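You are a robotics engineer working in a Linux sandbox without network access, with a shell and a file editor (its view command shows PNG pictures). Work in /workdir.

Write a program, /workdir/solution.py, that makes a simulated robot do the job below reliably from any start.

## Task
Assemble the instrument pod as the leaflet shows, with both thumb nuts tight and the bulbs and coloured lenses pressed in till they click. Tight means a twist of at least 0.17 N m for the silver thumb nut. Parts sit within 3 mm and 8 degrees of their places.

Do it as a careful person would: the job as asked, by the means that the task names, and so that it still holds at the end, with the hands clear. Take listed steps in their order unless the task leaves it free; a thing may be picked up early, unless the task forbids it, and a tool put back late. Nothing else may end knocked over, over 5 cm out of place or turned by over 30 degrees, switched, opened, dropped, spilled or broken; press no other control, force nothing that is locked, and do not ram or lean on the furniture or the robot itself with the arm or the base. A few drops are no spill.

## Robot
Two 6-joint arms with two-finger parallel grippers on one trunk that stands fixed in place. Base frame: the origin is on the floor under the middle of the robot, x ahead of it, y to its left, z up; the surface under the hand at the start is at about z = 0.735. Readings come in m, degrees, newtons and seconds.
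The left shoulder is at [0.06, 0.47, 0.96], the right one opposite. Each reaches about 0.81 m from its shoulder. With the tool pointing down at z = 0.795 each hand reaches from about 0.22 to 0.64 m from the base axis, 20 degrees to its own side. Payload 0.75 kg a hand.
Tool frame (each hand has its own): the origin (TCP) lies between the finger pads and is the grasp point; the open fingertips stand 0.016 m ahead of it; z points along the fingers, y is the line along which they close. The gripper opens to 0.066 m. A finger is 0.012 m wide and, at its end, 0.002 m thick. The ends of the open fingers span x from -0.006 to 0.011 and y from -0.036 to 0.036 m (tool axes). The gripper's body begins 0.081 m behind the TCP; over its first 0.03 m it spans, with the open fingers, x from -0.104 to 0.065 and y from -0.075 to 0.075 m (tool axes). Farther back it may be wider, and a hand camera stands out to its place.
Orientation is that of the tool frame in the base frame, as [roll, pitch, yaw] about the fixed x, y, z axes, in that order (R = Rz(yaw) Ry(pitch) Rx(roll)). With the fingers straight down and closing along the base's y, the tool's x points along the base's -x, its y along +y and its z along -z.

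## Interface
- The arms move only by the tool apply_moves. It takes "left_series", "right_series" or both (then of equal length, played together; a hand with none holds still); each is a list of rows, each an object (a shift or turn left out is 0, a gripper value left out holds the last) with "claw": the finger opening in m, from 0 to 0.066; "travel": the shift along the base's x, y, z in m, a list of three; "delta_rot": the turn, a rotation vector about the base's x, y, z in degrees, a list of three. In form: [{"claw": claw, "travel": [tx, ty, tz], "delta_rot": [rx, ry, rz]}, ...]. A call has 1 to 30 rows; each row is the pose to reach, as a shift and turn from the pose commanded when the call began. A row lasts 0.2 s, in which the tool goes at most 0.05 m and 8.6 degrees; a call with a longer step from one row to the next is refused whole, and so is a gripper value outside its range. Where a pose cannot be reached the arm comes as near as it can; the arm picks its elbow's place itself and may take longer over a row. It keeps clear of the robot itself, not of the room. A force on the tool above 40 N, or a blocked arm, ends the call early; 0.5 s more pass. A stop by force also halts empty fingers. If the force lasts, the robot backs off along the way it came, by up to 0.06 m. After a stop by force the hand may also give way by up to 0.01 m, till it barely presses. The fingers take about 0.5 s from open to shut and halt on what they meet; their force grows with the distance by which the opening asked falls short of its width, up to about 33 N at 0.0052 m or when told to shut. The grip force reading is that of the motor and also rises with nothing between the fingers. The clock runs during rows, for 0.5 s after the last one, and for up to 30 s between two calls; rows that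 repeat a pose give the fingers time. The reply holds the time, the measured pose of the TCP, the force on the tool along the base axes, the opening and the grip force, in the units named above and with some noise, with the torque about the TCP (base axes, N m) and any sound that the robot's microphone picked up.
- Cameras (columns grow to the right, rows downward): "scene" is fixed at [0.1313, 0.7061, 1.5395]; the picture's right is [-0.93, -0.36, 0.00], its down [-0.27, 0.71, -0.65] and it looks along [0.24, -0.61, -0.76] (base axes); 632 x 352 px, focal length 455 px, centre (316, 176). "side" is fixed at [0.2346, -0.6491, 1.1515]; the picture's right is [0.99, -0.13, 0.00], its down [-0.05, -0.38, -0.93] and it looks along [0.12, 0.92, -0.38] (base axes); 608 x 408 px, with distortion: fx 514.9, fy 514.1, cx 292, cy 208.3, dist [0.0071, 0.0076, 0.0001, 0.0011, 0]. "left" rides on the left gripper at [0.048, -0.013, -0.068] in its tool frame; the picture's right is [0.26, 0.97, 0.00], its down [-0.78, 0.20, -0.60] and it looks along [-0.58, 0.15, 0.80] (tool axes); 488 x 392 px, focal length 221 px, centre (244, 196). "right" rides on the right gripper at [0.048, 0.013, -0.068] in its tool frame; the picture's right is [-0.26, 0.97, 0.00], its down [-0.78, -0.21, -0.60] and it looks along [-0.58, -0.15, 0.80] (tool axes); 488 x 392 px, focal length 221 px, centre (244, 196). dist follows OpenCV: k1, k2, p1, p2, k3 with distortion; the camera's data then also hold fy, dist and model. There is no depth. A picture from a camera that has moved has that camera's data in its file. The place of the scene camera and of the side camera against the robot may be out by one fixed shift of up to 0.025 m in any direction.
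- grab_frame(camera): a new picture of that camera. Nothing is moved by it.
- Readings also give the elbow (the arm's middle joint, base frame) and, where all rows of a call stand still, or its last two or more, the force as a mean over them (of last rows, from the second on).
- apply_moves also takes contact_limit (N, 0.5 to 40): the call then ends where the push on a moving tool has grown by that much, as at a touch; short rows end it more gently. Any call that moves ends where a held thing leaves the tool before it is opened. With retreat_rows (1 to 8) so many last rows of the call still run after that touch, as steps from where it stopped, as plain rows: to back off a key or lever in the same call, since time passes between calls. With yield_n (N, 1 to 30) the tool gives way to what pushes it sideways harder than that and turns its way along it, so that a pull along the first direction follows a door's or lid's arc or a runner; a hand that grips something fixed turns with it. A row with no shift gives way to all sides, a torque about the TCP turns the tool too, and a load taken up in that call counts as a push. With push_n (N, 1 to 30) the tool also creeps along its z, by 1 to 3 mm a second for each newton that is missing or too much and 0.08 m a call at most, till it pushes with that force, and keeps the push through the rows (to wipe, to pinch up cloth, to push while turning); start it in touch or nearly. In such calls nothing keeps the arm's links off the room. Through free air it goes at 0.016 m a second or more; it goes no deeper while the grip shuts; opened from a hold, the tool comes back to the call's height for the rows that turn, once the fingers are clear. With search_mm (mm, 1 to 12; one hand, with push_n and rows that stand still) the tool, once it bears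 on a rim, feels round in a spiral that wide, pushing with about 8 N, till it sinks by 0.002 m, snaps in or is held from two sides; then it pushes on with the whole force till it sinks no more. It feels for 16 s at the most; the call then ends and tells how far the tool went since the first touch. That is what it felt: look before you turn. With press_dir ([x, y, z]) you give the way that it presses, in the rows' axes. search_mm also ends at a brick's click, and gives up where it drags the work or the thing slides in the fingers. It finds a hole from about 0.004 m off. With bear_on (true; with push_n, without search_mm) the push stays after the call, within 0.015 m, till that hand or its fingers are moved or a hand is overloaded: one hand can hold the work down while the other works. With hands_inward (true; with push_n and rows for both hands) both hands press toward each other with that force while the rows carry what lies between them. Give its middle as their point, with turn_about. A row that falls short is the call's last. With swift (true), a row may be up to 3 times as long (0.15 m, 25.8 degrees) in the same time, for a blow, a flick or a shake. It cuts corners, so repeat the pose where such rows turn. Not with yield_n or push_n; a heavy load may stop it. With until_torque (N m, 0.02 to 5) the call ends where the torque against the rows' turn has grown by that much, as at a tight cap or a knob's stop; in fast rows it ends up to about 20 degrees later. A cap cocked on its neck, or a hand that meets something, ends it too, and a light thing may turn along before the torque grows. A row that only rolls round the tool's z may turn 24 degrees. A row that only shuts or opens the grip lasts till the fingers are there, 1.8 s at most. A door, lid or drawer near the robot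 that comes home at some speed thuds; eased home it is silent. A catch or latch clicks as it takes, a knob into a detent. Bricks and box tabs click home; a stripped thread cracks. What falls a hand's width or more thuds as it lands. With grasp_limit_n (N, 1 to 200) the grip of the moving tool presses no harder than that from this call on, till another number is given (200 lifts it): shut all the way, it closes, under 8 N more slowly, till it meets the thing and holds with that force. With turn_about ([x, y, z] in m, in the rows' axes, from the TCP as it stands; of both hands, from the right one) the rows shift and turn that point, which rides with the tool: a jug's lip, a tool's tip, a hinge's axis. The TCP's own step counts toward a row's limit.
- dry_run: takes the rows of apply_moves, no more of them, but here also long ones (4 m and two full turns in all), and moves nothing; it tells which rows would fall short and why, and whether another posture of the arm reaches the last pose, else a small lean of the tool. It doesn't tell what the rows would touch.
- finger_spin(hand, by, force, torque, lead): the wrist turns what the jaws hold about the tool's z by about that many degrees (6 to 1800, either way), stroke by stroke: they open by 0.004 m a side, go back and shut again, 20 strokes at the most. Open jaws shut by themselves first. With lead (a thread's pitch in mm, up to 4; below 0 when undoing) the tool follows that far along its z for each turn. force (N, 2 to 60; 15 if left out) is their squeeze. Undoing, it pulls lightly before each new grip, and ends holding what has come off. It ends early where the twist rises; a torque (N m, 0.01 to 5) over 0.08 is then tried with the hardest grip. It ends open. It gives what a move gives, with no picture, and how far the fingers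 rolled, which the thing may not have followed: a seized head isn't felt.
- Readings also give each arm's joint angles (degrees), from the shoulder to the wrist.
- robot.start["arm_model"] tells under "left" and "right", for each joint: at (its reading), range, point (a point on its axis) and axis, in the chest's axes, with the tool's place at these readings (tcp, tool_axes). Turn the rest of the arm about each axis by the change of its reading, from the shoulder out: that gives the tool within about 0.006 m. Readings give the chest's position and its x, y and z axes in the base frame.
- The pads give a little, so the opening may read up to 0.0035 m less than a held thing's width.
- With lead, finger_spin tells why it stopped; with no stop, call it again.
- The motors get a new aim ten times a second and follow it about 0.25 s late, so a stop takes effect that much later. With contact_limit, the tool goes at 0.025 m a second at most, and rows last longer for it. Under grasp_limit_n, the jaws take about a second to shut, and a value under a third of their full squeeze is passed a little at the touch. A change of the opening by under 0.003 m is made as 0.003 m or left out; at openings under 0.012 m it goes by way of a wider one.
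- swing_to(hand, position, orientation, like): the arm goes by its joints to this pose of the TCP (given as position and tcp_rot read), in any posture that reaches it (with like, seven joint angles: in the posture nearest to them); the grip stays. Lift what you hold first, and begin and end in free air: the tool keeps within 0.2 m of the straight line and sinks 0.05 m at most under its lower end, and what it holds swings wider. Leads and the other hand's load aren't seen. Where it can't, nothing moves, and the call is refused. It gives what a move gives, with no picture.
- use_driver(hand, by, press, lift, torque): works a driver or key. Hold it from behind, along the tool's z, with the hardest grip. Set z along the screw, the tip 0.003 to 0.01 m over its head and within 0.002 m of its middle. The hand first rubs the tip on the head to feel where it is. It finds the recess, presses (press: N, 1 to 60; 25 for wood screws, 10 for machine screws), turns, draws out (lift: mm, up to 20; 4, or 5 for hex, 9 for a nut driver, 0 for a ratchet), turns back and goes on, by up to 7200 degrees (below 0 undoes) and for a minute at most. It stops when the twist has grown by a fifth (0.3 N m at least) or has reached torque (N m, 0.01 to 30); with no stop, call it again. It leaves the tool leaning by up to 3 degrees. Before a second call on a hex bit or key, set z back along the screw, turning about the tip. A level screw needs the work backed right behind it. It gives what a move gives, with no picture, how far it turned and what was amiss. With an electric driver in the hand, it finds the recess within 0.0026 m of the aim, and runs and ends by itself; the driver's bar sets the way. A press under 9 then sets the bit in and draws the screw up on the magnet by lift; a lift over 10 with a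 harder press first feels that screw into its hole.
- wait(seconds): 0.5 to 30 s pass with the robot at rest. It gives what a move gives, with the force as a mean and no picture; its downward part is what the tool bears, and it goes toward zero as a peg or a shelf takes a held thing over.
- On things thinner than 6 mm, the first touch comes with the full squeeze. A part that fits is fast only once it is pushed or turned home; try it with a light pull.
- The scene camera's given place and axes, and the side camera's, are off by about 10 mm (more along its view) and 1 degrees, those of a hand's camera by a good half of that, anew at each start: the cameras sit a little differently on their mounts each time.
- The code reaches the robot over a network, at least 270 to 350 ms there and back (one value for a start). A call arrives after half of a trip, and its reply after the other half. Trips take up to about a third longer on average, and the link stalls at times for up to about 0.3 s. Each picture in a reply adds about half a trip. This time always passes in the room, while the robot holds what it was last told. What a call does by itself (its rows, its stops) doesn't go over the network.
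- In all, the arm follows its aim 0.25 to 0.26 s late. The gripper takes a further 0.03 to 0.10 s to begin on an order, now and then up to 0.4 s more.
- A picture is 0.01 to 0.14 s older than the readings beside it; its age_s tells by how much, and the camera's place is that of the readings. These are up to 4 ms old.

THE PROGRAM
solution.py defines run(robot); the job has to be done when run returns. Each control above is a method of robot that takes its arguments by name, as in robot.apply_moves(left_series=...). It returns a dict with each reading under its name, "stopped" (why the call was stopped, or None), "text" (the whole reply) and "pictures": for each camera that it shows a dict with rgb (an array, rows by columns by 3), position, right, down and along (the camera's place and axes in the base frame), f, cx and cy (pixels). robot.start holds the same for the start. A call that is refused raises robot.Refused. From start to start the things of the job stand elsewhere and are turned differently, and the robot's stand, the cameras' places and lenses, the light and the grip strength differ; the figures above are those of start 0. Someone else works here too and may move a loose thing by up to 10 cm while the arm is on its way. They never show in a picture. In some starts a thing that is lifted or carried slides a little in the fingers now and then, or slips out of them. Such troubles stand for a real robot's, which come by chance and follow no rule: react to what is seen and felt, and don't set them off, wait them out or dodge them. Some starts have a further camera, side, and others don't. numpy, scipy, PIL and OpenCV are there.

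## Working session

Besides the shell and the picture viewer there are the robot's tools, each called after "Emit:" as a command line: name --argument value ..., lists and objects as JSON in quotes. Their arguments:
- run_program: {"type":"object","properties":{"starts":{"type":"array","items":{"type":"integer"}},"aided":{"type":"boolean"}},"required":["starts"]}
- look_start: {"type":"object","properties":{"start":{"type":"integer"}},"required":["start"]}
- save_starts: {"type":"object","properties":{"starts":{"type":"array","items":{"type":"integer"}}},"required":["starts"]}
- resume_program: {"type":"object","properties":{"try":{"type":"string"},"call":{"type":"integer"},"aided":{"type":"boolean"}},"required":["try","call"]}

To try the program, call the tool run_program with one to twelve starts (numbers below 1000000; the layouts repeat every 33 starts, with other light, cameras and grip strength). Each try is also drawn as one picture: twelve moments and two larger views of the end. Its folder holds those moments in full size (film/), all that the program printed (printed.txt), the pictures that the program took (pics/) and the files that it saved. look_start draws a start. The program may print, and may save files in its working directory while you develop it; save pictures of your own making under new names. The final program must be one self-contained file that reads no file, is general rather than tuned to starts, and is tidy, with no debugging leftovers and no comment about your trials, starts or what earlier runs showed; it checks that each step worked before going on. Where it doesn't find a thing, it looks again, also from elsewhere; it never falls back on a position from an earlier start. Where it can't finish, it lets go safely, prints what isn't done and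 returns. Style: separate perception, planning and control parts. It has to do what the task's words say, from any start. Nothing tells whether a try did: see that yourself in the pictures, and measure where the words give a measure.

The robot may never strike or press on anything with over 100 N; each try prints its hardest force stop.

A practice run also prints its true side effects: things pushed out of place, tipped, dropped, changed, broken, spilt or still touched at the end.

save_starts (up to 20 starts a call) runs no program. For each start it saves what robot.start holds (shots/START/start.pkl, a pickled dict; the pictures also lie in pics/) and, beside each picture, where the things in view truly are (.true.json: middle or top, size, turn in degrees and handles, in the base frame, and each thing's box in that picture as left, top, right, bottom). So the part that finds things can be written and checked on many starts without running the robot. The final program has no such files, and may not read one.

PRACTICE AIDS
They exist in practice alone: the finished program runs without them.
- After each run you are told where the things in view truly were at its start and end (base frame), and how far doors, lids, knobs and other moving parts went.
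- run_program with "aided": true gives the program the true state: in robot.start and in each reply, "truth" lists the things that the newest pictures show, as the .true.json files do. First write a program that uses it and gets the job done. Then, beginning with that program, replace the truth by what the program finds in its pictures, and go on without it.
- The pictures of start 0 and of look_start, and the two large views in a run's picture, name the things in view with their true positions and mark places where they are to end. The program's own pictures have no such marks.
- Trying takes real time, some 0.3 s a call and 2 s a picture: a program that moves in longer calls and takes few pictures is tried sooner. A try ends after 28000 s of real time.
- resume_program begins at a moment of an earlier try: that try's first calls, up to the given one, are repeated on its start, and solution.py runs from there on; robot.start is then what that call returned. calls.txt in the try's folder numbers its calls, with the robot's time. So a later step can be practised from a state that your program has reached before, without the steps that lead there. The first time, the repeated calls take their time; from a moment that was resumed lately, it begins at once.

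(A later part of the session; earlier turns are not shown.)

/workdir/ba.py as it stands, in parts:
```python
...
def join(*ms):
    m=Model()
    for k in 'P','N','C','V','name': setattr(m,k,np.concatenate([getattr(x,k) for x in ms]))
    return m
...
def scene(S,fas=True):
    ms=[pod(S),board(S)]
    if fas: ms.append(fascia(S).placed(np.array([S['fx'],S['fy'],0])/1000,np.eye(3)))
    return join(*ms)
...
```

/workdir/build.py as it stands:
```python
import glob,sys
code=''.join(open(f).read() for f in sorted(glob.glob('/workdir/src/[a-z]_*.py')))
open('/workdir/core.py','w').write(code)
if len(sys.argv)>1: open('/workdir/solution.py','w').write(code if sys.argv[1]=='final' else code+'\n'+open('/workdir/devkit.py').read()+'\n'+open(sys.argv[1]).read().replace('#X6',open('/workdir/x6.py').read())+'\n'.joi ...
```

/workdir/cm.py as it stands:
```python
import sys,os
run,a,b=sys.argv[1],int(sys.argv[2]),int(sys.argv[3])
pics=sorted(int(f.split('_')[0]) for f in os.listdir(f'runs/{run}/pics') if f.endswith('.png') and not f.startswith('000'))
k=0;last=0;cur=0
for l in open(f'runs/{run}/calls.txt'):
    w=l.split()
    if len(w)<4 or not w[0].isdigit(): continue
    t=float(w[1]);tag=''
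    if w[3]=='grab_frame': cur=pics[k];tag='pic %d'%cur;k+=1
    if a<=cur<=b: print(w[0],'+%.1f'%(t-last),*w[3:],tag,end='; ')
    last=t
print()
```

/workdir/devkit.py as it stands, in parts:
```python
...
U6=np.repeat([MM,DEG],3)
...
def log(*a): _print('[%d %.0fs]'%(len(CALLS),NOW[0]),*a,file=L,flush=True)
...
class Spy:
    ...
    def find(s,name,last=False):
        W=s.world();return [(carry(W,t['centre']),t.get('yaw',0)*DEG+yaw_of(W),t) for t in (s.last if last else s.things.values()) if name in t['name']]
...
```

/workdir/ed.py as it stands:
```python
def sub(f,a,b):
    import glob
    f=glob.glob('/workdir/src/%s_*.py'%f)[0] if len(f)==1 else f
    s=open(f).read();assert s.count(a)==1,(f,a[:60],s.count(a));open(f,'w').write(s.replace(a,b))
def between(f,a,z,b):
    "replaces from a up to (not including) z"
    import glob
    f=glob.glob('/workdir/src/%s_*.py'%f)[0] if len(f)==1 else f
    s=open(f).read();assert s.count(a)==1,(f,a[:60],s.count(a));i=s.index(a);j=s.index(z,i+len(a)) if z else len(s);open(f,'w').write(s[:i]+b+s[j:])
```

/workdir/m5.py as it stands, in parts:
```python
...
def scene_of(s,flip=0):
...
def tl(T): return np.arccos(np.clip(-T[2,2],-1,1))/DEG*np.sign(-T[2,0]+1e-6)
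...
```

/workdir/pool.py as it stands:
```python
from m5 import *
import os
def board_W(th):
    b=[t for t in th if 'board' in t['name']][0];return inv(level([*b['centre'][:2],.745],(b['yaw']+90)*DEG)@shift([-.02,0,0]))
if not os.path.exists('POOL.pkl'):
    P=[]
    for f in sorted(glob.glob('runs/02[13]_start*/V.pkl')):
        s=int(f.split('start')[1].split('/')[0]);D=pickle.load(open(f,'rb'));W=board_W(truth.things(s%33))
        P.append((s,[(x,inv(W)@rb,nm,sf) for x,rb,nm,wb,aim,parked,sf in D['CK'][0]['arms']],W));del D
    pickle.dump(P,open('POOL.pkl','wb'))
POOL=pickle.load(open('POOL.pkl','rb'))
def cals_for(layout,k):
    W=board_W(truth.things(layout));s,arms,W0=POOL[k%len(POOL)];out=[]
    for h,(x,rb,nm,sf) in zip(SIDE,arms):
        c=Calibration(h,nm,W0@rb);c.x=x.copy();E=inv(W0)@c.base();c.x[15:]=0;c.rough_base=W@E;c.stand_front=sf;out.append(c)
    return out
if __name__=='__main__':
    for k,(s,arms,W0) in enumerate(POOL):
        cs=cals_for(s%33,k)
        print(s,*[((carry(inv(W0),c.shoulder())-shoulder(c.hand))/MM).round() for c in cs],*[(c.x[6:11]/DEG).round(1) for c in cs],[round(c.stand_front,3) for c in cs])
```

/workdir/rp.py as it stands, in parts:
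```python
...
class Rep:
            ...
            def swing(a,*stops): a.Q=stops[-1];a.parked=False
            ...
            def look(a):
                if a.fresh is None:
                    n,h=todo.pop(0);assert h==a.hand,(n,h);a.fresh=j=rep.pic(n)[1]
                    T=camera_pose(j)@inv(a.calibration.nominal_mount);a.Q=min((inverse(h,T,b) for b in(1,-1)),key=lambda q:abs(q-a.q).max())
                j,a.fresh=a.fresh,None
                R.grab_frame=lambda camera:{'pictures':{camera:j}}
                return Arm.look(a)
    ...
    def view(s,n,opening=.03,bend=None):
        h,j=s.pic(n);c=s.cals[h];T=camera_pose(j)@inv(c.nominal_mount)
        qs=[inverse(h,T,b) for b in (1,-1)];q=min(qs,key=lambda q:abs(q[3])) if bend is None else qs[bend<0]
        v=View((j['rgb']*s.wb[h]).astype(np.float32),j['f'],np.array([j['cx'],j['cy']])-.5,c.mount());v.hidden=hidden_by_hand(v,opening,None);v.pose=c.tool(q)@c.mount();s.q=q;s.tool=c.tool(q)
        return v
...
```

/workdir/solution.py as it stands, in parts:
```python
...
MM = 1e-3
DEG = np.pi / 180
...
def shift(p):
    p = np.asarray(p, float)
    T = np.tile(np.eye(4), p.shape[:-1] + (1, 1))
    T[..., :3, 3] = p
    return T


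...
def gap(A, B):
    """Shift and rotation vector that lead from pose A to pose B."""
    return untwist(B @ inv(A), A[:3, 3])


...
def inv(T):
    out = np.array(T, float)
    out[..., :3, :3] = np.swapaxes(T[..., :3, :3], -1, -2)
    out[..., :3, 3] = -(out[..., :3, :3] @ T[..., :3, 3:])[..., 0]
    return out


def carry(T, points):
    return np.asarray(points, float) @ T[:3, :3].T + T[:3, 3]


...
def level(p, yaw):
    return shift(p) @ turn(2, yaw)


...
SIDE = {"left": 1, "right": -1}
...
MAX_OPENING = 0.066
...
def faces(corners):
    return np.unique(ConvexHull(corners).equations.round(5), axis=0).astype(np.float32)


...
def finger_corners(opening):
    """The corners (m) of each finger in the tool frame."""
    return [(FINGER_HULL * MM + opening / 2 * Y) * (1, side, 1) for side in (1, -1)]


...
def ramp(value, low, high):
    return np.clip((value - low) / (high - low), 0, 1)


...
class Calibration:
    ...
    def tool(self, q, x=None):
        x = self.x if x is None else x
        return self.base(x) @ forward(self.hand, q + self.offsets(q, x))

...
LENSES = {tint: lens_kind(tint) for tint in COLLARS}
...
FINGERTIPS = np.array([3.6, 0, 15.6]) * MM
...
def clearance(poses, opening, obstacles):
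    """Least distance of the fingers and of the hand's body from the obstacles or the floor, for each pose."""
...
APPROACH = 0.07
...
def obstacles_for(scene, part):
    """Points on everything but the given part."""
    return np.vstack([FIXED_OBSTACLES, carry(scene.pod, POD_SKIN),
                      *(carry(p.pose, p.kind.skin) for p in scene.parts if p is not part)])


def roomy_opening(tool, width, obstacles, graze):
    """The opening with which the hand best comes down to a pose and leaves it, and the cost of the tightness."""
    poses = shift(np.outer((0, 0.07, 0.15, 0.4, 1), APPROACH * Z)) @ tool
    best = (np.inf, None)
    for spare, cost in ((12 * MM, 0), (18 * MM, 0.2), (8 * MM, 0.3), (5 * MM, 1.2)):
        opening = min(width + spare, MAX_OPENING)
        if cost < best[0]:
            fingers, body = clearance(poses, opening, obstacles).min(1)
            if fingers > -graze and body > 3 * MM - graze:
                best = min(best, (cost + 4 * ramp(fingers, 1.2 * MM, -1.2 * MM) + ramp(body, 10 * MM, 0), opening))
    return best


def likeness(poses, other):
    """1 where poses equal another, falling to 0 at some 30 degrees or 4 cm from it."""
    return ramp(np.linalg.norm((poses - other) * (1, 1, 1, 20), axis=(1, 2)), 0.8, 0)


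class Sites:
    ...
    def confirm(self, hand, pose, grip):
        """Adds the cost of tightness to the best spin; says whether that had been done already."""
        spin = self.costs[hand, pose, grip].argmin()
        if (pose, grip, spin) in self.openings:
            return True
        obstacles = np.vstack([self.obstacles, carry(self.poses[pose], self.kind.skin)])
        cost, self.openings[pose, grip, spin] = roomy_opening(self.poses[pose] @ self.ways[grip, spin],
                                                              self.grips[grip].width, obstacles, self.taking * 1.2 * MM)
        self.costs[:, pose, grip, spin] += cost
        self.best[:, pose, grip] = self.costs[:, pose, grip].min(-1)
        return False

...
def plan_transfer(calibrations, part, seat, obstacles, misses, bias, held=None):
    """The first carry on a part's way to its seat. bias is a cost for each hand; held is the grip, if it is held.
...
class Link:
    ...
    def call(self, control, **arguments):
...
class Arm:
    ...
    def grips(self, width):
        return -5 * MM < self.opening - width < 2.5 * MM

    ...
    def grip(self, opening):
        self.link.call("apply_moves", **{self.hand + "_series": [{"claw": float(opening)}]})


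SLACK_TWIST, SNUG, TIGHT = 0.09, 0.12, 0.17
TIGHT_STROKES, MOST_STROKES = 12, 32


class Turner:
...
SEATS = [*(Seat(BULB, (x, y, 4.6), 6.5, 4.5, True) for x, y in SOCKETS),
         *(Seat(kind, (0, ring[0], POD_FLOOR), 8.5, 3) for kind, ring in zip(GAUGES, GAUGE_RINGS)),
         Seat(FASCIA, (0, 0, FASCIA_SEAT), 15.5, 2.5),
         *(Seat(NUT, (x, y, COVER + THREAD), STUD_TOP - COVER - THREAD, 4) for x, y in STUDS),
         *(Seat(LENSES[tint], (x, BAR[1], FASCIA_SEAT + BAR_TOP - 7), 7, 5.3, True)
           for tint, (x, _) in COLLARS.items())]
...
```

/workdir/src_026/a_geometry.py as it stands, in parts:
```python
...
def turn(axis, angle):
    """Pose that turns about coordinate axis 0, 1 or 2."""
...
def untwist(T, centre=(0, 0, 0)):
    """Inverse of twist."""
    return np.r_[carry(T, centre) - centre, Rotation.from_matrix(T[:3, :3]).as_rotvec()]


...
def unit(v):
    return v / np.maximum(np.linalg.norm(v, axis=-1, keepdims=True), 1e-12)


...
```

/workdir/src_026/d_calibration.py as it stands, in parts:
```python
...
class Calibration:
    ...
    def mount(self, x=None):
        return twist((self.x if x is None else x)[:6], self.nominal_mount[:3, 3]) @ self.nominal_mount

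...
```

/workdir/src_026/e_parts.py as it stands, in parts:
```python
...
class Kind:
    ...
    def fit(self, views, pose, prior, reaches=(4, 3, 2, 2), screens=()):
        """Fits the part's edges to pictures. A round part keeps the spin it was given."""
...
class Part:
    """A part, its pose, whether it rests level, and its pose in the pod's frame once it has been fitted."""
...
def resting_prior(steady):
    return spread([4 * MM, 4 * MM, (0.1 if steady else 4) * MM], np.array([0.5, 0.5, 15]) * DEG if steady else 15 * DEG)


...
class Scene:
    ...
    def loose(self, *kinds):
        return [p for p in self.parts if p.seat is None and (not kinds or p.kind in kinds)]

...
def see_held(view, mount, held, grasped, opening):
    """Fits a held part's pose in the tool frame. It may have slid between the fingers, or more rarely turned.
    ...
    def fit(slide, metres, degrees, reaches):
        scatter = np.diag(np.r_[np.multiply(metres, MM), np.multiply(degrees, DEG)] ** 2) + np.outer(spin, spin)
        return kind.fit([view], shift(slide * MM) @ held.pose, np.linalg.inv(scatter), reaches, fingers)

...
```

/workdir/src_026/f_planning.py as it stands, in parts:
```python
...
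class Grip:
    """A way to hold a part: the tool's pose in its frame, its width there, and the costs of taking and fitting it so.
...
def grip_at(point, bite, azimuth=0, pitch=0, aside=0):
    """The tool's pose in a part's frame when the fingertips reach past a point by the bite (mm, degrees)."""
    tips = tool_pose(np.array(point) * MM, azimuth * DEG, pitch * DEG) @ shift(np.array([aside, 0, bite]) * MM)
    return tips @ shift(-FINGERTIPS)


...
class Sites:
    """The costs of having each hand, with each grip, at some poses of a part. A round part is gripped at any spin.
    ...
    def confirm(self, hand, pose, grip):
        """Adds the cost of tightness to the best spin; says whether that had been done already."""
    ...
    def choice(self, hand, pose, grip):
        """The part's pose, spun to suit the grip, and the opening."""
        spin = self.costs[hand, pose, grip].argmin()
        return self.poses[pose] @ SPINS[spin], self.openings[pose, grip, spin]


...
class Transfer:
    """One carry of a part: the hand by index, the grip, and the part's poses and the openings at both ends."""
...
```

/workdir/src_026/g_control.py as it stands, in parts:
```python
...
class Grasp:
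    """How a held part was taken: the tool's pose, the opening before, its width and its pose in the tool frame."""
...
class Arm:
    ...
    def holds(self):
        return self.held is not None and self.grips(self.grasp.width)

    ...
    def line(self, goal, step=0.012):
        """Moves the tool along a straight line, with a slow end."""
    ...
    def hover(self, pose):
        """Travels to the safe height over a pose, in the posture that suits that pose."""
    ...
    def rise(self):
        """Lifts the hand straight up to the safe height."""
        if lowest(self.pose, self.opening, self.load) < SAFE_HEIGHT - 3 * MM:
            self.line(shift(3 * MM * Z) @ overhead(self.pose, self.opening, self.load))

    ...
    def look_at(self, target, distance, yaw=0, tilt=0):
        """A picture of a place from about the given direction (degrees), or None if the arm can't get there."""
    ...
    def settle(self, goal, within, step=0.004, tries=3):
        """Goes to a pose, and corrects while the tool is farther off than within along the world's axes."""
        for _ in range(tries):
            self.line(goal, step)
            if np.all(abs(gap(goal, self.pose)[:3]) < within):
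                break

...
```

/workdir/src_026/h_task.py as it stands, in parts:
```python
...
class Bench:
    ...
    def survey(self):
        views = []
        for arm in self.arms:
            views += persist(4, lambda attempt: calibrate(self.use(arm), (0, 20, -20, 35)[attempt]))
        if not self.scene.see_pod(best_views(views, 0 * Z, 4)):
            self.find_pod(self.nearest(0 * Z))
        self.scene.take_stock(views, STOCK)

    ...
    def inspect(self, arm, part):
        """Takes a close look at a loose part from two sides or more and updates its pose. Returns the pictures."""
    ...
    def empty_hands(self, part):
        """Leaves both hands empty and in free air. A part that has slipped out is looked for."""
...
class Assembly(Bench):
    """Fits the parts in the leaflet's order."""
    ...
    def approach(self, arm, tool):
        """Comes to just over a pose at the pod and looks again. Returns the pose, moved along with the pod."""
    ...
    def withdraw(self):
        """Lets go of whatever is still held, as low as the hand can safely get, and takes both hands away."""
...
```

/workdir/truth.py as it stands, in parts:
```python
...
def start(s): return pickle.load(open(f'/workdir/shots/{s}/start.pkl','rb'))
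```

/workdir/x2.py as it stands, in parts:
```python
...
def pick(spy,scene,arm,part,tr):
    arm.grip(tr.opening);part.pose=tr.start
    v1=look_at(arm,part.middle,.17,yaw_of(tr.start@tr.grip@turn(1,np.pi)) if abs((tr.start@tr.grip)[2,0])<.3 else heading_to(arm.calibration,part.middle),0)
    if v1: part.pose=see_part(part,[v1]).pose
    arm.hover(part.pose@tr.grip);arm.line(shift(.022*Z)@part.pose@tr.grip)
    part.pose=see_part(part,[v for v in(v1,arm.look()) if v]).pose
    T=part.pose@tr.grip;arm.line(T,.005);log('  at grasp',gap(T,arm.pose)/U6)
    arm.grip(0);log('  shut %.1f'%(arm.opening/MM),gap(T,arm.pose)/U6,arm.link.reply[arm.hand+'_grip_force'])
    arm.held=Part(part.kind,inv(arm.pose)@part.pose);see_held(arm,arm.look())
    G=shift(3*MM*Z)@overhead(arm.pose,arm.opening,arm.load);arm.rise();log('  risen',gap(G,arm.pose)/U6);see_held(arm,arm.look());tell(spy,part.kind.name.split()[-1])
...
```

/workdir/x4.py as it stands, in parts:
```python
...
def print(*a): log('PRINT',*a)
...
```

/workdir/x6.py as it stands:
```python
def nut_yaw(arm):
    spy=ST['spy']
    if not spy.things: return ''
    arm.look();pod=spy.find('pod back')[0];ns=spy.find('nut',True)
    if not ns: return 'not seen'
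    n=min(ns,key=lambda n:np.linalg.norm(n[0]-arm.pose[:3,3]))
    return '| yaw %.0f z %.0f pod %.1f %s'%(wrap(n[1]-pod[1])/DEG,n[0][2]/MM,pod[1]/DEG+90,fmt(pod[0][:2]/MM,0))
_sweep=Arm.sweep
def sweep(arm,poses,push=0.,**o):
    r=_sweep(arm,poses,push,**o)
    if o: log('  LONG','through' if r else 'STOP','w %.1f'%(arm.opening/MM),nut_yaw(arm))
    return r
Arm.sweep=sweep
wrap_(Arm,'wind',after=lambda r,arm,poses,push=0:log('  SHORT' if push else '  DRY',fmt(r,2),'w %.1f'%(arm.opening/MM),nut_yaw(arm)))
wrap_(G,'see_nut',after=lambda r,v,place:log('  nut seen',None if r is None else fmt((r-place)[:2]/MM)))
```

```bash
cd /workdir
python3 - <<'EOF'
import re,glob,numpy as np,collections
R=collections.defaultdict(list)
for f in glob.glob('runs/02[13]_*/log.txt'):
    L=open(f).read().split('\n')
    for i,l in enumerate(L):
        if ' PICK ' in l:
            k=l.split('PICK ')[1].split(' left')[0].split(' right')[0].split()[-1];blk=L[i+1:i+6]
            s=[b for b in blk if 'settle' in b];h=[b for b in blk if 'held' in b and 'open' in b]
            if s and h:
                v=np.array(re.findall(r'-?\d+\.\d',s[0].split('settle')[1]),float);R[k].append((np.linalg.norm(v[:3]),float(h[0].split('open')[1])))
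for k,v in R.items():
    v=np.array(v);print(k,len(v),'resid top',np.sort(v[:,0])[-5:].round(1),'open',np.sort(v[:,1])[[0,1,len(v)//2,-3,-2,-1]], sorted(set(v[:,1].round())))
EOF
cat devkit.py; cat ed.py; grep -n "def faces" -A6 src/*.py
```

```text
bulb 117 resid top [1.7 1.7 1.8 2.  2. ] open [10.6 10.6 10.9 25.5 25.5 25.5] [np.float64(11.0), np.float64(12.0), np.float64(25.0), np.float64(26.0)]
speedometer 27 resid top [1.3 1.3 1.3 1.4 1.4] open [54.1 55.2 55.4 56.9 56.9 57.1] [np.float64(54.0), np.float64(55.0), np.float64(56.0), np.float64(57.0)]
gauge 26 resid top [1.3 1.5 1.5 1.5 1.6] open [35.7 35.8 36.9 37.4 37.6 37.8] [np.float64(36.0), np.float64(37.0), np.float64(38.0)]
fascia 28 resid top [1.5 1.6 1.6 1.7 2.2] open [21.  21.1 21.1 21.2 21.2 21.2] [np.float64(21.0)]
nut 56 resid top [ 1.7  1.7  1.9  6.5 10.2] open [23.4 23.4 23.6 23.9 23.9 23.9] [np.float64(23.0), np.float64(24.0)]
lens 129 resid top [1.8 1.8 1.9 2.  3.4] open [11.2 11.2 11.4 13.3 16.7 16.9] [np.float64(11.0), np.float64(12.0), np.float64(13.0), np.float64(17.0)]
import pickle,time,traceback,re,sys
np.set_printoptions(precision=2,suppress=True,linewidth=190)
U6=np.repeat([MM,DEG],3)
L=open('log.txt','w');CALLS=[];VIEWS=[];FITS=[];NOW=[0.]
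_print=print
def log(*a): _print('[%d %.0fs]'%(len(CALLS),NOW[0]),*a,file=L,flush=True)
def extra(r): return [l for l in r['text'].split('\n') if l and not re.match(r'(t:|left_|right_|chest|\w+ joints allow)',l)]
class Spy:
    "wraps the robot: remembers the truth and logs the calls"
    def __init__(s,robot):
        s.robot=robot;s.start=robot.start;s.Refused=robot.Refused;s.things={};s.last=[];s.note(robot.start)
    def note(s,r):
        for t in r.get('truth') or []:
            key=[k for k,o in s.things.items() if o['name']==t['name'] and (('bulb' not in t['name'] and 'nut' not in t['name']) or np.linalg.norm(np.subtract(o['centre'],t['centre']))<.008)]
            s.things[key[0] if key else len(s.things)]=t
        s.last=r.get('truth') or s.last
    def __getattr__(s,k):
        def f(**kw):
            try: r=getattr(s.robot,k)(**kw)
            except s.Refused as e: log('REFUSED',k,e);raise
            s.note(r);CALLS.append((k,kw,{a:b for a,b in r.items() if a not in('pictures',)}));NOW[0]=r.get('t',NOW[0])
            if k!='grab_frame':
                x=[l for l in extra(r) if not re.match(r'(Done|Moved|stops so far|The arm (went|swung))',l)]
                if x or r['stopped']: log('   >',k,r['stopped'],' | '.join(x)[:300])
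            return r
        return f
    def world(s):
        b=[t for t in s.things.values() if 'board' in t['name']][0]
        return inv(level([*b['centre'][:2],.745],(b['yaw']+90)*DEG)@shift([-.02,0,0]))
    def find(s,name,last=False):
        W=s.world();return [(carry(W,t['centre']),t.get('yaw',0)*DEG+yaw_of(W),t) for t in (s.last if last else s.things.values()) if name in t['name']]
def pack(v,**kw): return dict(rgb=cv2.imencode('.jpg',np.clip(v.rgb*.8,0,255).astype(np.uint8),[cv2.IMWRITE_JPEG_QUALITY,98,cv2.IMWRITE_JPEG_SAMPLING_FACTOR,cv2.IMWRITE_JPEG_SAMPLING_FACTOR_444])[1],pose=v.pose.copy(),hidden=None if v.hidden is None else np.packbits(v.hidden),**kw)
_look=Arm.look
def look(arm):
    v=_look(arm);VIEWS.append(pack(v,h=arm.hand,q=arm.q,tool=arm.pose,opening=arm.opening,call=len(CALLS),by=sys._getframe(1).f_code.co_name+'<'+sys._getframe(2).f_code.co_name,held=arm.held and (arm.held.kind.name,arm.held.pose),marks=[],truth=CALLS[-1][2].get('truth')));return v
Arm.look=look
def mark(points,n=-1): VIEWS[n]['marks'].append(points)
def dump(**kw): pickle.dump(dict(V=VIEWS,calls=CALLS,**kw),open('V.pkl','wb'))
def kind_of(n): return BULB if 'bulb' in n else NUT if 'nut' in n else FASCIA if 'fascia' in n else GAUGES[0] if 'speed' in n else GAUGES[1] if 'fuel' in n else LENSES[n.split()[0]] if 'lens' in n else None
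def sub(f,a,b):
    import glob
    f=glob.glob('/workdir/src/%s_*.py'%f)[0] if len(f)==1 else f
    s=open(f).read();assert s.count(a)==1,(f,a[:60],s.count(a));open(f,'w').write(s.replace(a,b))
def between(f,a,z,b):
    "replaces from a up to (not including) z"
    import glob
    f=glob.glob('/workdir/src/%s_*.py'%f)[0] if len(f)==1 else f
    s=open(f).read();assert s.count(a)==1,(f,a[:60],s.count(a));i=s.index(a);j=s.index(z,i+len(a)) if z else len(s);open(f,'w').write(s[:i]+b+s[j:])
src/c_shapes.py:38:def faces(corners):
src/c_shapes.py-39-    return np.unique(ConvexHull(corners).equations.round(5), axis=0).astype(np.float32)
src/c_shapes.py-40-
src/c_shapes.py-41-
src/c_shapes.py-42-def board_edges():
src/c_shapes.py-43-    outline = rounded_box(*BOARD, 4, 14)
src/c_shapes.py-44-    parts = [flat_edges(outline, 0, WARM, -1), flat_edges(outline, TABLE_Z / MM, WARM, 1)]
```

```bash
cd /workdir; python3 - <<'EOF'
import re,glob,numpy as np
for f in sorted(glob.glob('runs/02[13]_*/log.txt')):
    L=open(f).read().split('\n')
    for i,l in enumerate(L):
        if ' PICK thumb' in l:
            s=[b for b in L[i+1:i+6] if 'settle' in b]
            if s and np.linalg.norm(np.array(re.findall(r'-?\d+\.\d',s[0].split('settle')[1]),float)[:3])>3: print(f,*[x[:170] for x in L[i-1:i+9]],sep='\n')
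EOF
```

```text
runs/021_start63/log.txt
[391 655s]   inspect thumb nut right [2 -168 6] 0.87/t0 0.86/t0 0.78/t180 0.57/t90 0.57/t90 views 2
[392 658s] PICK thumb nut right final -45/-45 roll0 cost 1.9 open 42/37
[398 667s]   pick share 0.80 [-0.0 0.7 -0.0 0.1 0.0 -21.6]
[401 674s]   settle [2.6 4.0 9.0 1.2 -0.2 -0.2]
[404 678s]   held 0.61/54 [-0.0 -0.3 1.1 -0.0 0.0 0.0] open 23.8
[410 688s]   held 0.68/60 [-0.1 -0.0 0.1 0.1 0.0 -0.1] open 23.8
[412 691s]   held 0.67/59 [-0.0 -0.0 0.1 0.1 0.1 -0.1] open 23.8
[415 697s]   settle [-0.7 -0.7 -2.3 -0.1 -0.0 0.2]
[418 702s]   push 3 [0.3 0.8 2.4 0.3 -0.2 0.2] [-1 -3 4]
[418 702s]   height 2.5
runs/023_start79/log.txt
[373 622s]   inspect thumb nut right [180 -41 -4] 0.89/t0 0.68/t180 0.59/t90 0.54/t66u 0.52/t90 views 2
[374 629s] PICK thumb nut right final -38/-38 roll0 cost 5.9 open 37/37
[381 640s]   pick share 0.82 [-0.2 0.3 0.0 0.2 0.0 0.0]
[384 646s]   settle [3.0 1.2 5.6 0.5 -0.6 -0.2]
[387 650s]   held 0.70/58 [-0.0 -0.7 0.6 0.1 0.1 0.1] open 23.4
[394 662s]   held 0.66/54 [-0.1 -0.0 0.2 0.1 0.1 0.1] open 23.4
[396 664s]   held 0.70/57 [0.0 -0.0 0.1 0.1 0.1 0.1] open 23.4
[398 668s]   settle [0.4 -0.4 0.7 -0.1 -0.2 0.2]
[401 674s]   push 3 [-1.5 -0.9 0.9 -0.2 0.2 0.1] [-4 -7 2]
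[401 674s]   height 0.8
```

```bash
cd /workdir; python3 - <<'EOF'
from ed import *
between('f','def roomy_opening(','def likeness(','''def shutting_room(tool, width, opening, obstacles):
    """Least distance of the obstacles from the space that the fingers pass through as they shut on a part."""
    swept = faces(np.vstack([finger_corners(width)[0], finger_corners(opening)[0]]))
    local = carry(inv(tool), obstacles[np.linalg.norm(obstacles - tool[:3, 3], axis=1) < 0.1])
    local[:, 1] = abs(local[:, 1])
    return (local @ swept[:, :3].T + swept[:, 3]).max(1).min(initial=1)


def roomy_opening(tool, width, obstacles, skin, graze):
    """The opening with which the hand best comes down over a part's skin and shuts, and the cost of the tightness."""
    poses = shift(np.outer((0, 0.07, 0.15, 0.4, 1), APPROACH * Z)) @ tool
    best = (np.inf, None)
    for spare, cost in ((12 * MM, 0), (18 * MM, 0.2), (8 * MM, 0.3), (5 * MM, 1.2)):
        opening = min(width + spare, MAX_OPENING)
        if cost < best[0]:
            fingers, body = clearance(poses, opening, np.vstack([obstacles, skin])).min(1)
            fingers = min(fingers, shutting_room(tool, width, opening, obstacles))
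            if fingers > -graze and body > 3 * MM - graze:
                best = min(best, (cost + 4 * ramp(fingers, 1.2 * MM, -1.2 * MM) + ramp(body, 10 * MM, 0), opening))
    return best


''')
between('f','        obstacles = np.vstack([self.obstacles, carry(self.poses[pose]','        self.costs[:, pose, grip, spin] += cost','''        cost, self.openings[pose, grip, spin] = roomy_opening(
            self.poses[pose] @ self.ways[grip, spin], self.grips[grip].width, self.obstacles,
            carry(self.poses[pose], self.kind.skin), self.taking * 1.2 * MM)
''')
sub('g','''[{"claw": float(opening)}]})
''','''[{"claw": float(opening)}]})

    def pinch(self):
        """Shuts the fingers slowly and lightly at first, so that a part which they only just catch is not flung."""
        for force in (5, 200):
            self.link.call("apply_moves", **{self.hand + "_series": [{"claw": 0.0}]}, grasp_limit_n=force)
''')
EOF
python3 build.py final >/dev/null; cp final_026.py solution.py
cat > m26.py <<'EOF'
# the 162 case, and pegs at the far limit
from rp import *
R=Rep('026_start162');cals=[R.cals[h] for h in SIDE];sc,_=scene_of(162);p=[p for p in sc.parts if p.kind is LENSES['red']][0];sc.parts=[p]
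def desc(tr):
    g=tr.grip;G=g.approach;return 'LR'[tr.hand]+' tilt %.0f roll %.0f cost %.1f taking %.2f skew %.0f w %.0f tips %s z %s'%(tl(tr.start@G),np.arcsin((tr.start@G)[2,1])/DEG,tr.cost,g.taking,np.linalg.norm(gap(g.tool,G)[3:])/DEG,g.width/MM,carry(g.tool,FINGERTIPS)/MM,g.tool[:3,2])
for x in (175,185,195,205):
  for yaw in (0,30,60,90,120,150,180,210,240,270,300,330):
    p.pose=level([x*MM,-.0994,-.01],yaw*DEG)@p.kind.lying;t=time.time()
    try: print(x,yaw,desc(plan_transfer(cals,p,SEATS[8].pose,obstacles_for(sc,p),([],[]),(0,0))),'%.0fs'%(time.time()-t),flush=True)
    except Failed: print(x,yaw,'FAIL',flush=True)
EOF
OMP_NUM_THREADS=1 python3 m26.py
```

```text
175 0 R tilt 38 roll 14 cost 8.2 taking 1.72 skew 20 w 13 tips [ 0.43  0.   16.25] z [0.87 0.   0.5 ] 4s
175 30 R tilt -35 roll -14 cost 8.0 taking 1.72 skew 20 w 13 tips [-0.4  0.  16.3] z [-0.79  0.    0.61] 4s
175 60 R tilt 37 roll 11 cost 8.5 taking 2.38 skew 40 w 13 tips [ 0.35  0.   16.35] z [0.71 0.   0.71] 4s
175 90 R tilt -33 roll 30 cost 10.1 taking 1.05 skew 0 w 13 tips [-0.48  0.   10.13] z [-0.97  0.    0.26] 4s
175 120 R tilt -35 roll 23 cost 11.5 taking 2.38 skew 40 w 13 tips [-0.5   0.   10.07] z [-0.99  0.    0.13] 3s
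175 150 R tilt -33 roll 33 cost 14.5 taking 2.38 skew 40 w 13 tips [-0.43  0.    9.75] z [-0.87  0.   -0.5 ] 3s
175 180 FAIL
175 210 R tilt -33 roll 23 cost 11.6 taking 2.38 skew 40 w 13 tips [0.35 0.   9.65] z [ 0.71  0.   -0.71] 4s
175 240 R tilt -33 roll 28 cost 10.6 taking 1.72 skew 20 w 13 tips [0.43 0.   9.75] z [ 0.87  0.   -0.5 ] 4s
175 270 R tilt -33 roll 30 cost 9.9 taking 1.05 skew 0 w 13 tips [ 0.48  0.   15.87] z [ 0.97  0.   -0.26] 4s
175 300 FAIL
175 330 R tilt -34 roll -11 cost 7.9 taking 2.38 skew 40 w 13 tips [-0.46  0.   16.19] z [-0.92  0.    0.38] 3s
185 0 R tilt -38 roll 0 cost 5.5 taking 1.72 skew 20 w 13 tips [-0.4  0.  10.3] z [-0.79  0.    0.61] 3s
185 30 R tilt -38 roll 0 cost 3.8 taking 0.00 skew 0 w 13 tips [-1.59  0.   15.72] z [-0.79  0.    0.61] 2s
185 60 R tilt -38 roll 0 cost 6.5 taking 2.38 skew 40 w 13 tips [-0.4  0.  10.3] z [-0.79  0.    0.61] 3s
185 90 R tilt 38 roll 0 cost 8.1 taking 2.38 skew 40 w 13 tips [ 0.4  0.  10.3] z [0.79 0.   0.61] 3s
185 120 R tilt 45 roll 0 cost 8.1 taking 1.75 skew 0 w 18 tips [3.  1.  8.9] z [ 0.  1. -0.] 4s
185 150 R tilt -34 roll -11 cost 8.1 taking 2.38 skew 40 w 13 tips [ 0.46  0.   15.81] z [ 0.92  0.   -0.38] 4s
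185 180 R tilt -38 roll -0 cost 6.8 taking 1.72 skew 20 w 13 tips [0.4 0.  9.7] z [ 0.79  0.   -0.61] 3s
185 210 R tilt 38 roll 0 cost 6.8 taking 1.05 skew 0 w 13 tips [-0.4  0.   9.7] z [-0.79  0.   -0.61] 3s
185 240 R tilt -38 roll 0 cost 7.0 taking 2.38 skew 40 w 13 tips [0.4 0.  9.7] z [ 0.79  0.   -0.61] 3s
185 270 R tilt -38 roll 0 cost 8.0 taking 2.38 skew 40 w 13 tips [0.4 0.  9.7] z [ 0.79  0.   -0.61] 3s
185 300 R tilt 45 roll 0 cost 8.0 taking 1.75 skew 0 w 18 tips [-3.   1.   8.9] z [-0.  1. -0.] 4s
185 330 R tilt 45 roll 0 cost 8.7 taking 1.75 skew 0 w 18 tips [-3.   1.   8.9] z [-0.  1. -0.] 4s
195 0 R tilt 45 roll -0 cost 6.5 taking 1.72 skew 20 w 13 tips [ 0.35  0.   10.35] z [0.71 0.   0.71] 2s
195 30 R tilt 45 roll 0 cost 5.5 taking 0.00 skew 0 w 13 tips [ 1.41  0.   15.91] z [0.71 0.   0.71] 2s
195 60 R tilt 45 roll 0 cost 7.0 taking 1.27 skew 20 w 13 tips [ 1.41  0.   17.41] z [0.71 0.   0.71] 2s
195 90 R tilt 45 roll 0 cost 7.1 taking 1.93 skew 40 w 13 tips [ 1.41  0.   11.41] z [0.71 0.   0.71] 2s
195 120 R tilt 45 roll 0 cost 6.3 taking 1.30 skew 0 w 18 tips [3.  2.5 8.9] z [ 0.  1. -0.] 4s
195 150 R tilt 45 roll 0 cost 8.5 taking 1.25 skew 0 w 18 tips [0.  1.  8.9] z [ 0.  1. -0.] 4s
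195 180 R tilt 45 roll 0 cost 6.0 taking 1.27 skew 20 w 13 tips [-1.41  0.    8.59] z [-0.71  0.   -0.71] 3s
195 210 R tilt 38 roll 0 cost 2.1 taking 0.00 skew 0 w 13 tips [-1.59  0.   13.28] z [-0.79  0.   -0.61] 0s
195 240 R tilt 45 roll 0 cost 2.8 taking 0.00 skew 0 w 13 tips [-1.41  0.   13.09] z [-0.71  0.   -0.71] 2s
195 270 R tilt -38 roll 0 cost 5.7 taking 1.93 skew 40 w 13 tips [ 1.59  0.   14.78] z [ 0.79  0.   -0.61] 2s
195 300 R tilt 45 roll 0 cost 6.3 taking 1.30 skew 0 w 18 tips [-3.   2.5  8.9] z [-0.  1. -0.] 5s
195 330 R tilt 45 roll 0 cost 8.4 taking 1.25 skew 0 w 18 tips [0.  1.  8.9] z [-0.  1. -0.] 4s
205 0 R tilt 45 roll -0 cost 7.6 taking 1.93 skew 40 w 13 tips [ 1.41  0.   11.41] z [0.71 0.   0.71] 3s
205 30 R tilt 45 roll 0 cost 6.5 taking 1.05 skew 0 w 13 tips [ 0.35  0.   10.35] z [0.71 0.   0.71] 3s
205 60 R tilt 45 roll 0 cost 7.3 taking 1.72 skew 20 w 13 tips [ 0.35  0.   10.35] z [0.71 0.   0.71] 3s
205 90 R tilt 45 roll 0 cost 10.1 taking 2.38 skew 40 w 13 tips [ 0.35  0.   10.35] z [0.71 0.   0.71] 3s
205 120 R tilt 45 roll 0 cost 6.4 taking 1.25 skew 0 w 18 tips [0.  1.  8.9] z [ 0.  1. -0.] 4s
205 150 R tilt -41 roll -11 cost 12.1 taking 2.38 skew 40 w 13 tips [0.43 0.   9.75] z [ 0.87  0.   -0.5 ] 3s
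205 180 R tilt 45 roll 0 cost 7.5 taking 1.93 skew 40 w 13 tips [-1.41  0.    8.59] z [-0.71  0.   -0.71] 3s
205 210 R tilt 45 roll 0 cost 3.5 taking 0.00 skew 0 w 13 tips [-1.41  0.   13.09] z [-0.71  0.   -0.71] 2s
205 240 R tilt 45 roll 0 cost 6.7 taking 0.00 skew 0 w 13 tips [-1.41  0.   13.09] z [-0.71  0.   -0.71] 2s
205 270 R tilt 45 roll 0 cost 7.1 taking 1.93 skew 40 w 13 tips [-1.41  0.   14.59] z [-0.71  0.   -0.71] 3s
205 300 R tilt 45 roll 0 cost 6.3 taking 1.25 skew 0 w 18 tips [0.  1.  8.9] z [-0.  1. -0.] 5s
205 330 R tilt -41 roll -11 cost 12.3 taking 2.38 skew 40 w 13 tips [-0.43  0.   10.25] z [-0.87  0.    0.5 ] 3s
```

```bash
cd /workdir; cat build.py; cat > x10.py <<'EOF'
import os
START=int(os.getcwd().split('start')[-1]) if 'start' in os.getcwd() else 0
def fmt(x,n=1): return '['+' '.join('%.*f'%(n,v) for v in np.ravel(x))+']'
def across(z,bite,pitch,skew):
    return [g for s in {skew,-skew} for p in (pitch,-pitch) for g in [Grip(t,shift(z*MM*Z)@turn(0,s*DEG)@shift(-z*MM*Z)@t,12.6*MM,0.) for t in [grip_at((0,0,z),bite,0,p)]]]
def along(bite,asides):
    K=LENSES['red'];return [Grip(*[shift(K.middle)@turn(0,np.pi/2)@grip_at(0*Z,bite,az,0,a)]*2,K.height,0.) for az in (0,180) for a in asides]
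CLASSES=dict(A=across(10,2,135,40),B=across(10,.5,135,40),C=across(16,2,135,40),D=across(10,.5,135,20),E=across(10,2,45,40),F=across(16,2,45,40),G=along(1,(0,)),I=across(14.5,2,37.5,0),J=across(14.5,2,45,0))
def choose(job,name):
    out=[]
    for part in job.scene.loose(*LENSES.values()):
        if abs(part.pose[2,2])>.3: continue
        S=Sites([a.calibration for a in job.arms],part.kind,CLASSES[name],part.pose[None],obstacles_for(job.scene,part),[[],[]],True)
        T=part.pose@S.ways;ok=(abs(T[...,2,1])<.05)&((abs(-T[...,2,2]-.707)<.05)|(name=='I'))
        S.costs[:,0][:,~ok]=np.inf;S.best=S.costs.min(-1)
        while np.isfinite(S.best).any():
            h,p,g=np.unravel_index(S.best.argmin(),S.best.shape)
            if S.confirm(h,p,g):
                st,op=S.choice(h,p,g);out.append((S.best[h,p,g],part,Transfer(h,S.grips[g],st,op,st,op,False,0)));break
    return min(out,key=lambda o:o[0])[1:] if out else (None,None)
def true_pos(spy,part):
    f=spy.find(part.kind.name,True);return f[0][0] if f else np.full(3,np.nan)
def trial(job,spy,name,gentle):
    for _ in range(3):
        part,tr=choose(job,name)
        if part is None: log('NONE',name);return
        views=job.inspect(job.arms[tr.hand],part);hand=tr.hand
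        p2,tr=choose(job,name)
        if p2 is part and tr.hand==hand: break
    else: return
    arm,kind,grip=job.arms[tr.hand],part.kind,tr.grip;arm.grip(tr.opening)
    arm.hover(tr.start@grip.approach);arm.line(shift((0.012+.5*kind.height)*Z)@tr.start@grip.approach);view=arm.look();before=true_pos(spy,part)
    one=kind.fit([view],tr.start,resting_prior(True),(6,4,3,2,2));part.pose=kind.fit([*views,view],tr.start,resting_prior(True)).pose
    ax=unit(np.cross(arm.pose[:3,0],part.middle-view.eye));lat=(carry(one.pose,kind.middle)-part.middle)@ax
    goal=part.pose@grip.approach
    if name=='I': goal=goal@shift(2.5*MM*Y)
    if name in 'IJ': goal=shift(-(2 if name=='I' else 3.5)*MM*unit(goal[:3,2]*(1,1,0)))@goal
    arm.settle(goal,1.3*MM,.005);res=gap(goal,arm.pose)/U6;rd=[];t=NOW[0]
    for f in ((5,200) if gentle else (None,)):
        r=job.link.call('apply_moves',**{arm.hand+'_series':[{'claw':0.}]},**({'grasp_limit_n':f} if f else {}));rd+=[arm.opening/MM,r[arm.hand+'_grip_force'],NOW[0]-t]
    ok=arm.grips(grip.width);tool=arm.pose;out='MISS'
    if ok:
        pose=inv(arm.pose)@part.pose@grip.approach@inv(grip.tool);arm.held=Part(kind,shift((inv(grip.tool)-pose)[1,3]*Y)@pose);arm.grasp=Grasp(arm.pose,tr.opening,grip.width,arm.held.pose)
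        try:
            arm.rise();view=arm.look();f=see_held(view,arm.calibration.mount(),arm.held,arm.grasp.pose,arm.opening)
            out='HELD %.2f %s open %.1f'%(f.share,fmt(untwist(f.pose@inv(arm.held.pose),arm.held.middle)/U6),arm.opening/MM) if arm.holds() else 'DROP'
            q=arm.q;arm.swing(q+np.array([10,-10,0,0,0,0])*DEG,q)
            if not arm.holds(): out='DROP '+out
        except Failed as e: out='DROP '+str(e)
        job.empty_hands(part)
    else: arm.grip(tr.opening);arm.rise()
    arm.look_at(part.middle,.22,0,10);after=true_pos(spy,part)
    log('TRIAL',name,'gentle' if gentle else 'hard',out,'moved %.0f'%(np.linalg.norm(after-before)/MM),'read',fmt(rd),'res',fmt(res[:3]),'lat %.1f/%.2f'%(lat/MM,one.share))
def run(robot):
    spy=Spy(robot);job=Assembly(spy);job.survey();rng=np.random.default_rng(START)
    todo=[(n,g) for n in CLASSES for g in (0,1)];rng.shuffle(todo)
    for name,g in todo:
        for _ in range(2):
            try: trial(job,spy,name,int(g));break
            except Failed as e:
                log('FAILED',e)
                try: job.withdraw()
                except Exception: log(traceback.format_exc()[-500:])
            except Exception: log(traceback.format_exc()[-700:]);job.withdraw();break
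        if NOW[0]>1000: break
    job.withdraw()
EOF
python3 build.py x10.py; cat > m27.py <<'EOF'
from pool import *
exec(open('x10.py').read().split('def true_pos')[0])
class J: pass
for s in range(33):
    j=J();j.scene,_=scene_of(s);j.arms=[J(),J()]
    for a,c in zip(j.arms,cals_for(s,s)): a.calibration=c
    print(s,''.join(n if choose(j,n)[0] else '.' for n in CLASSES),end=' | ',flush=True)
EOF
OMP_NUM_THREADS=1 python3 m27.py
```

```text
import glob,sys
code=''.join(open(f).read() for f in sorted(glob.glob('/workdir/src/[a-z]_*.py')))
open('/workdir/core.py','w').write(code)
if len(sys.argv)>1: open('/workdir/solution.py','w').write(code if sys.argv[1]=='final' else code+'\n'+open('/workdir/devkit.py').read()+'\n'+open(sys.argv[1]).read().replace('#X6',open('/workdir/x6.py').read())+'\n'.join(sys.argv[2:])+'\n')
0 ....EFG.J | 1 ....EFG.J | 2 ABCDEFG.J | 3 ABCDEFG.J | 4 ABCDEFG.J | 5 ABCDEFG.J | 6 ABCDEFG.J | 7 ABCDEFG.. | 8 ABCDEFG.J | 9 ABCDEFG.J | 10 ABCDEFG.J | 11 ABCDEFG.J | 12 ABCDEFG.J | 13 ...DEFG.J | 14 ABCDE.G.. | 15 ABCDEFG.J | 16 ABCDEFG.J | 17 ABCDEFGIJ | 18 ABCDEFG.J | 19 ABCDEFG.J | 20 ABCDEFG.. | 21 ABCDEFGIJ | 22 ABCDEFG.J | 23 ABCDEFG.J | 24 ABCDEFG.. | 25 ABCDEFG.. | 26 ABCDEFGIJ | 27 ABCDEFG.J | 28 ABCDE.G.J | 29 ABCD..G.J | 30 ABCDEFG.J | 31 ABCDEFG.J | 32 ABCDEFG.J | 
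```

```bash
cd /workdir; sed -i "s/I=across(14.5,2,37.5,0)/I=across(14.5,2,45,0)/" x10.py; python3 build.py x10.py; python3 -c "import solution"; rm -f log.txt
```

```text
(no output)
```

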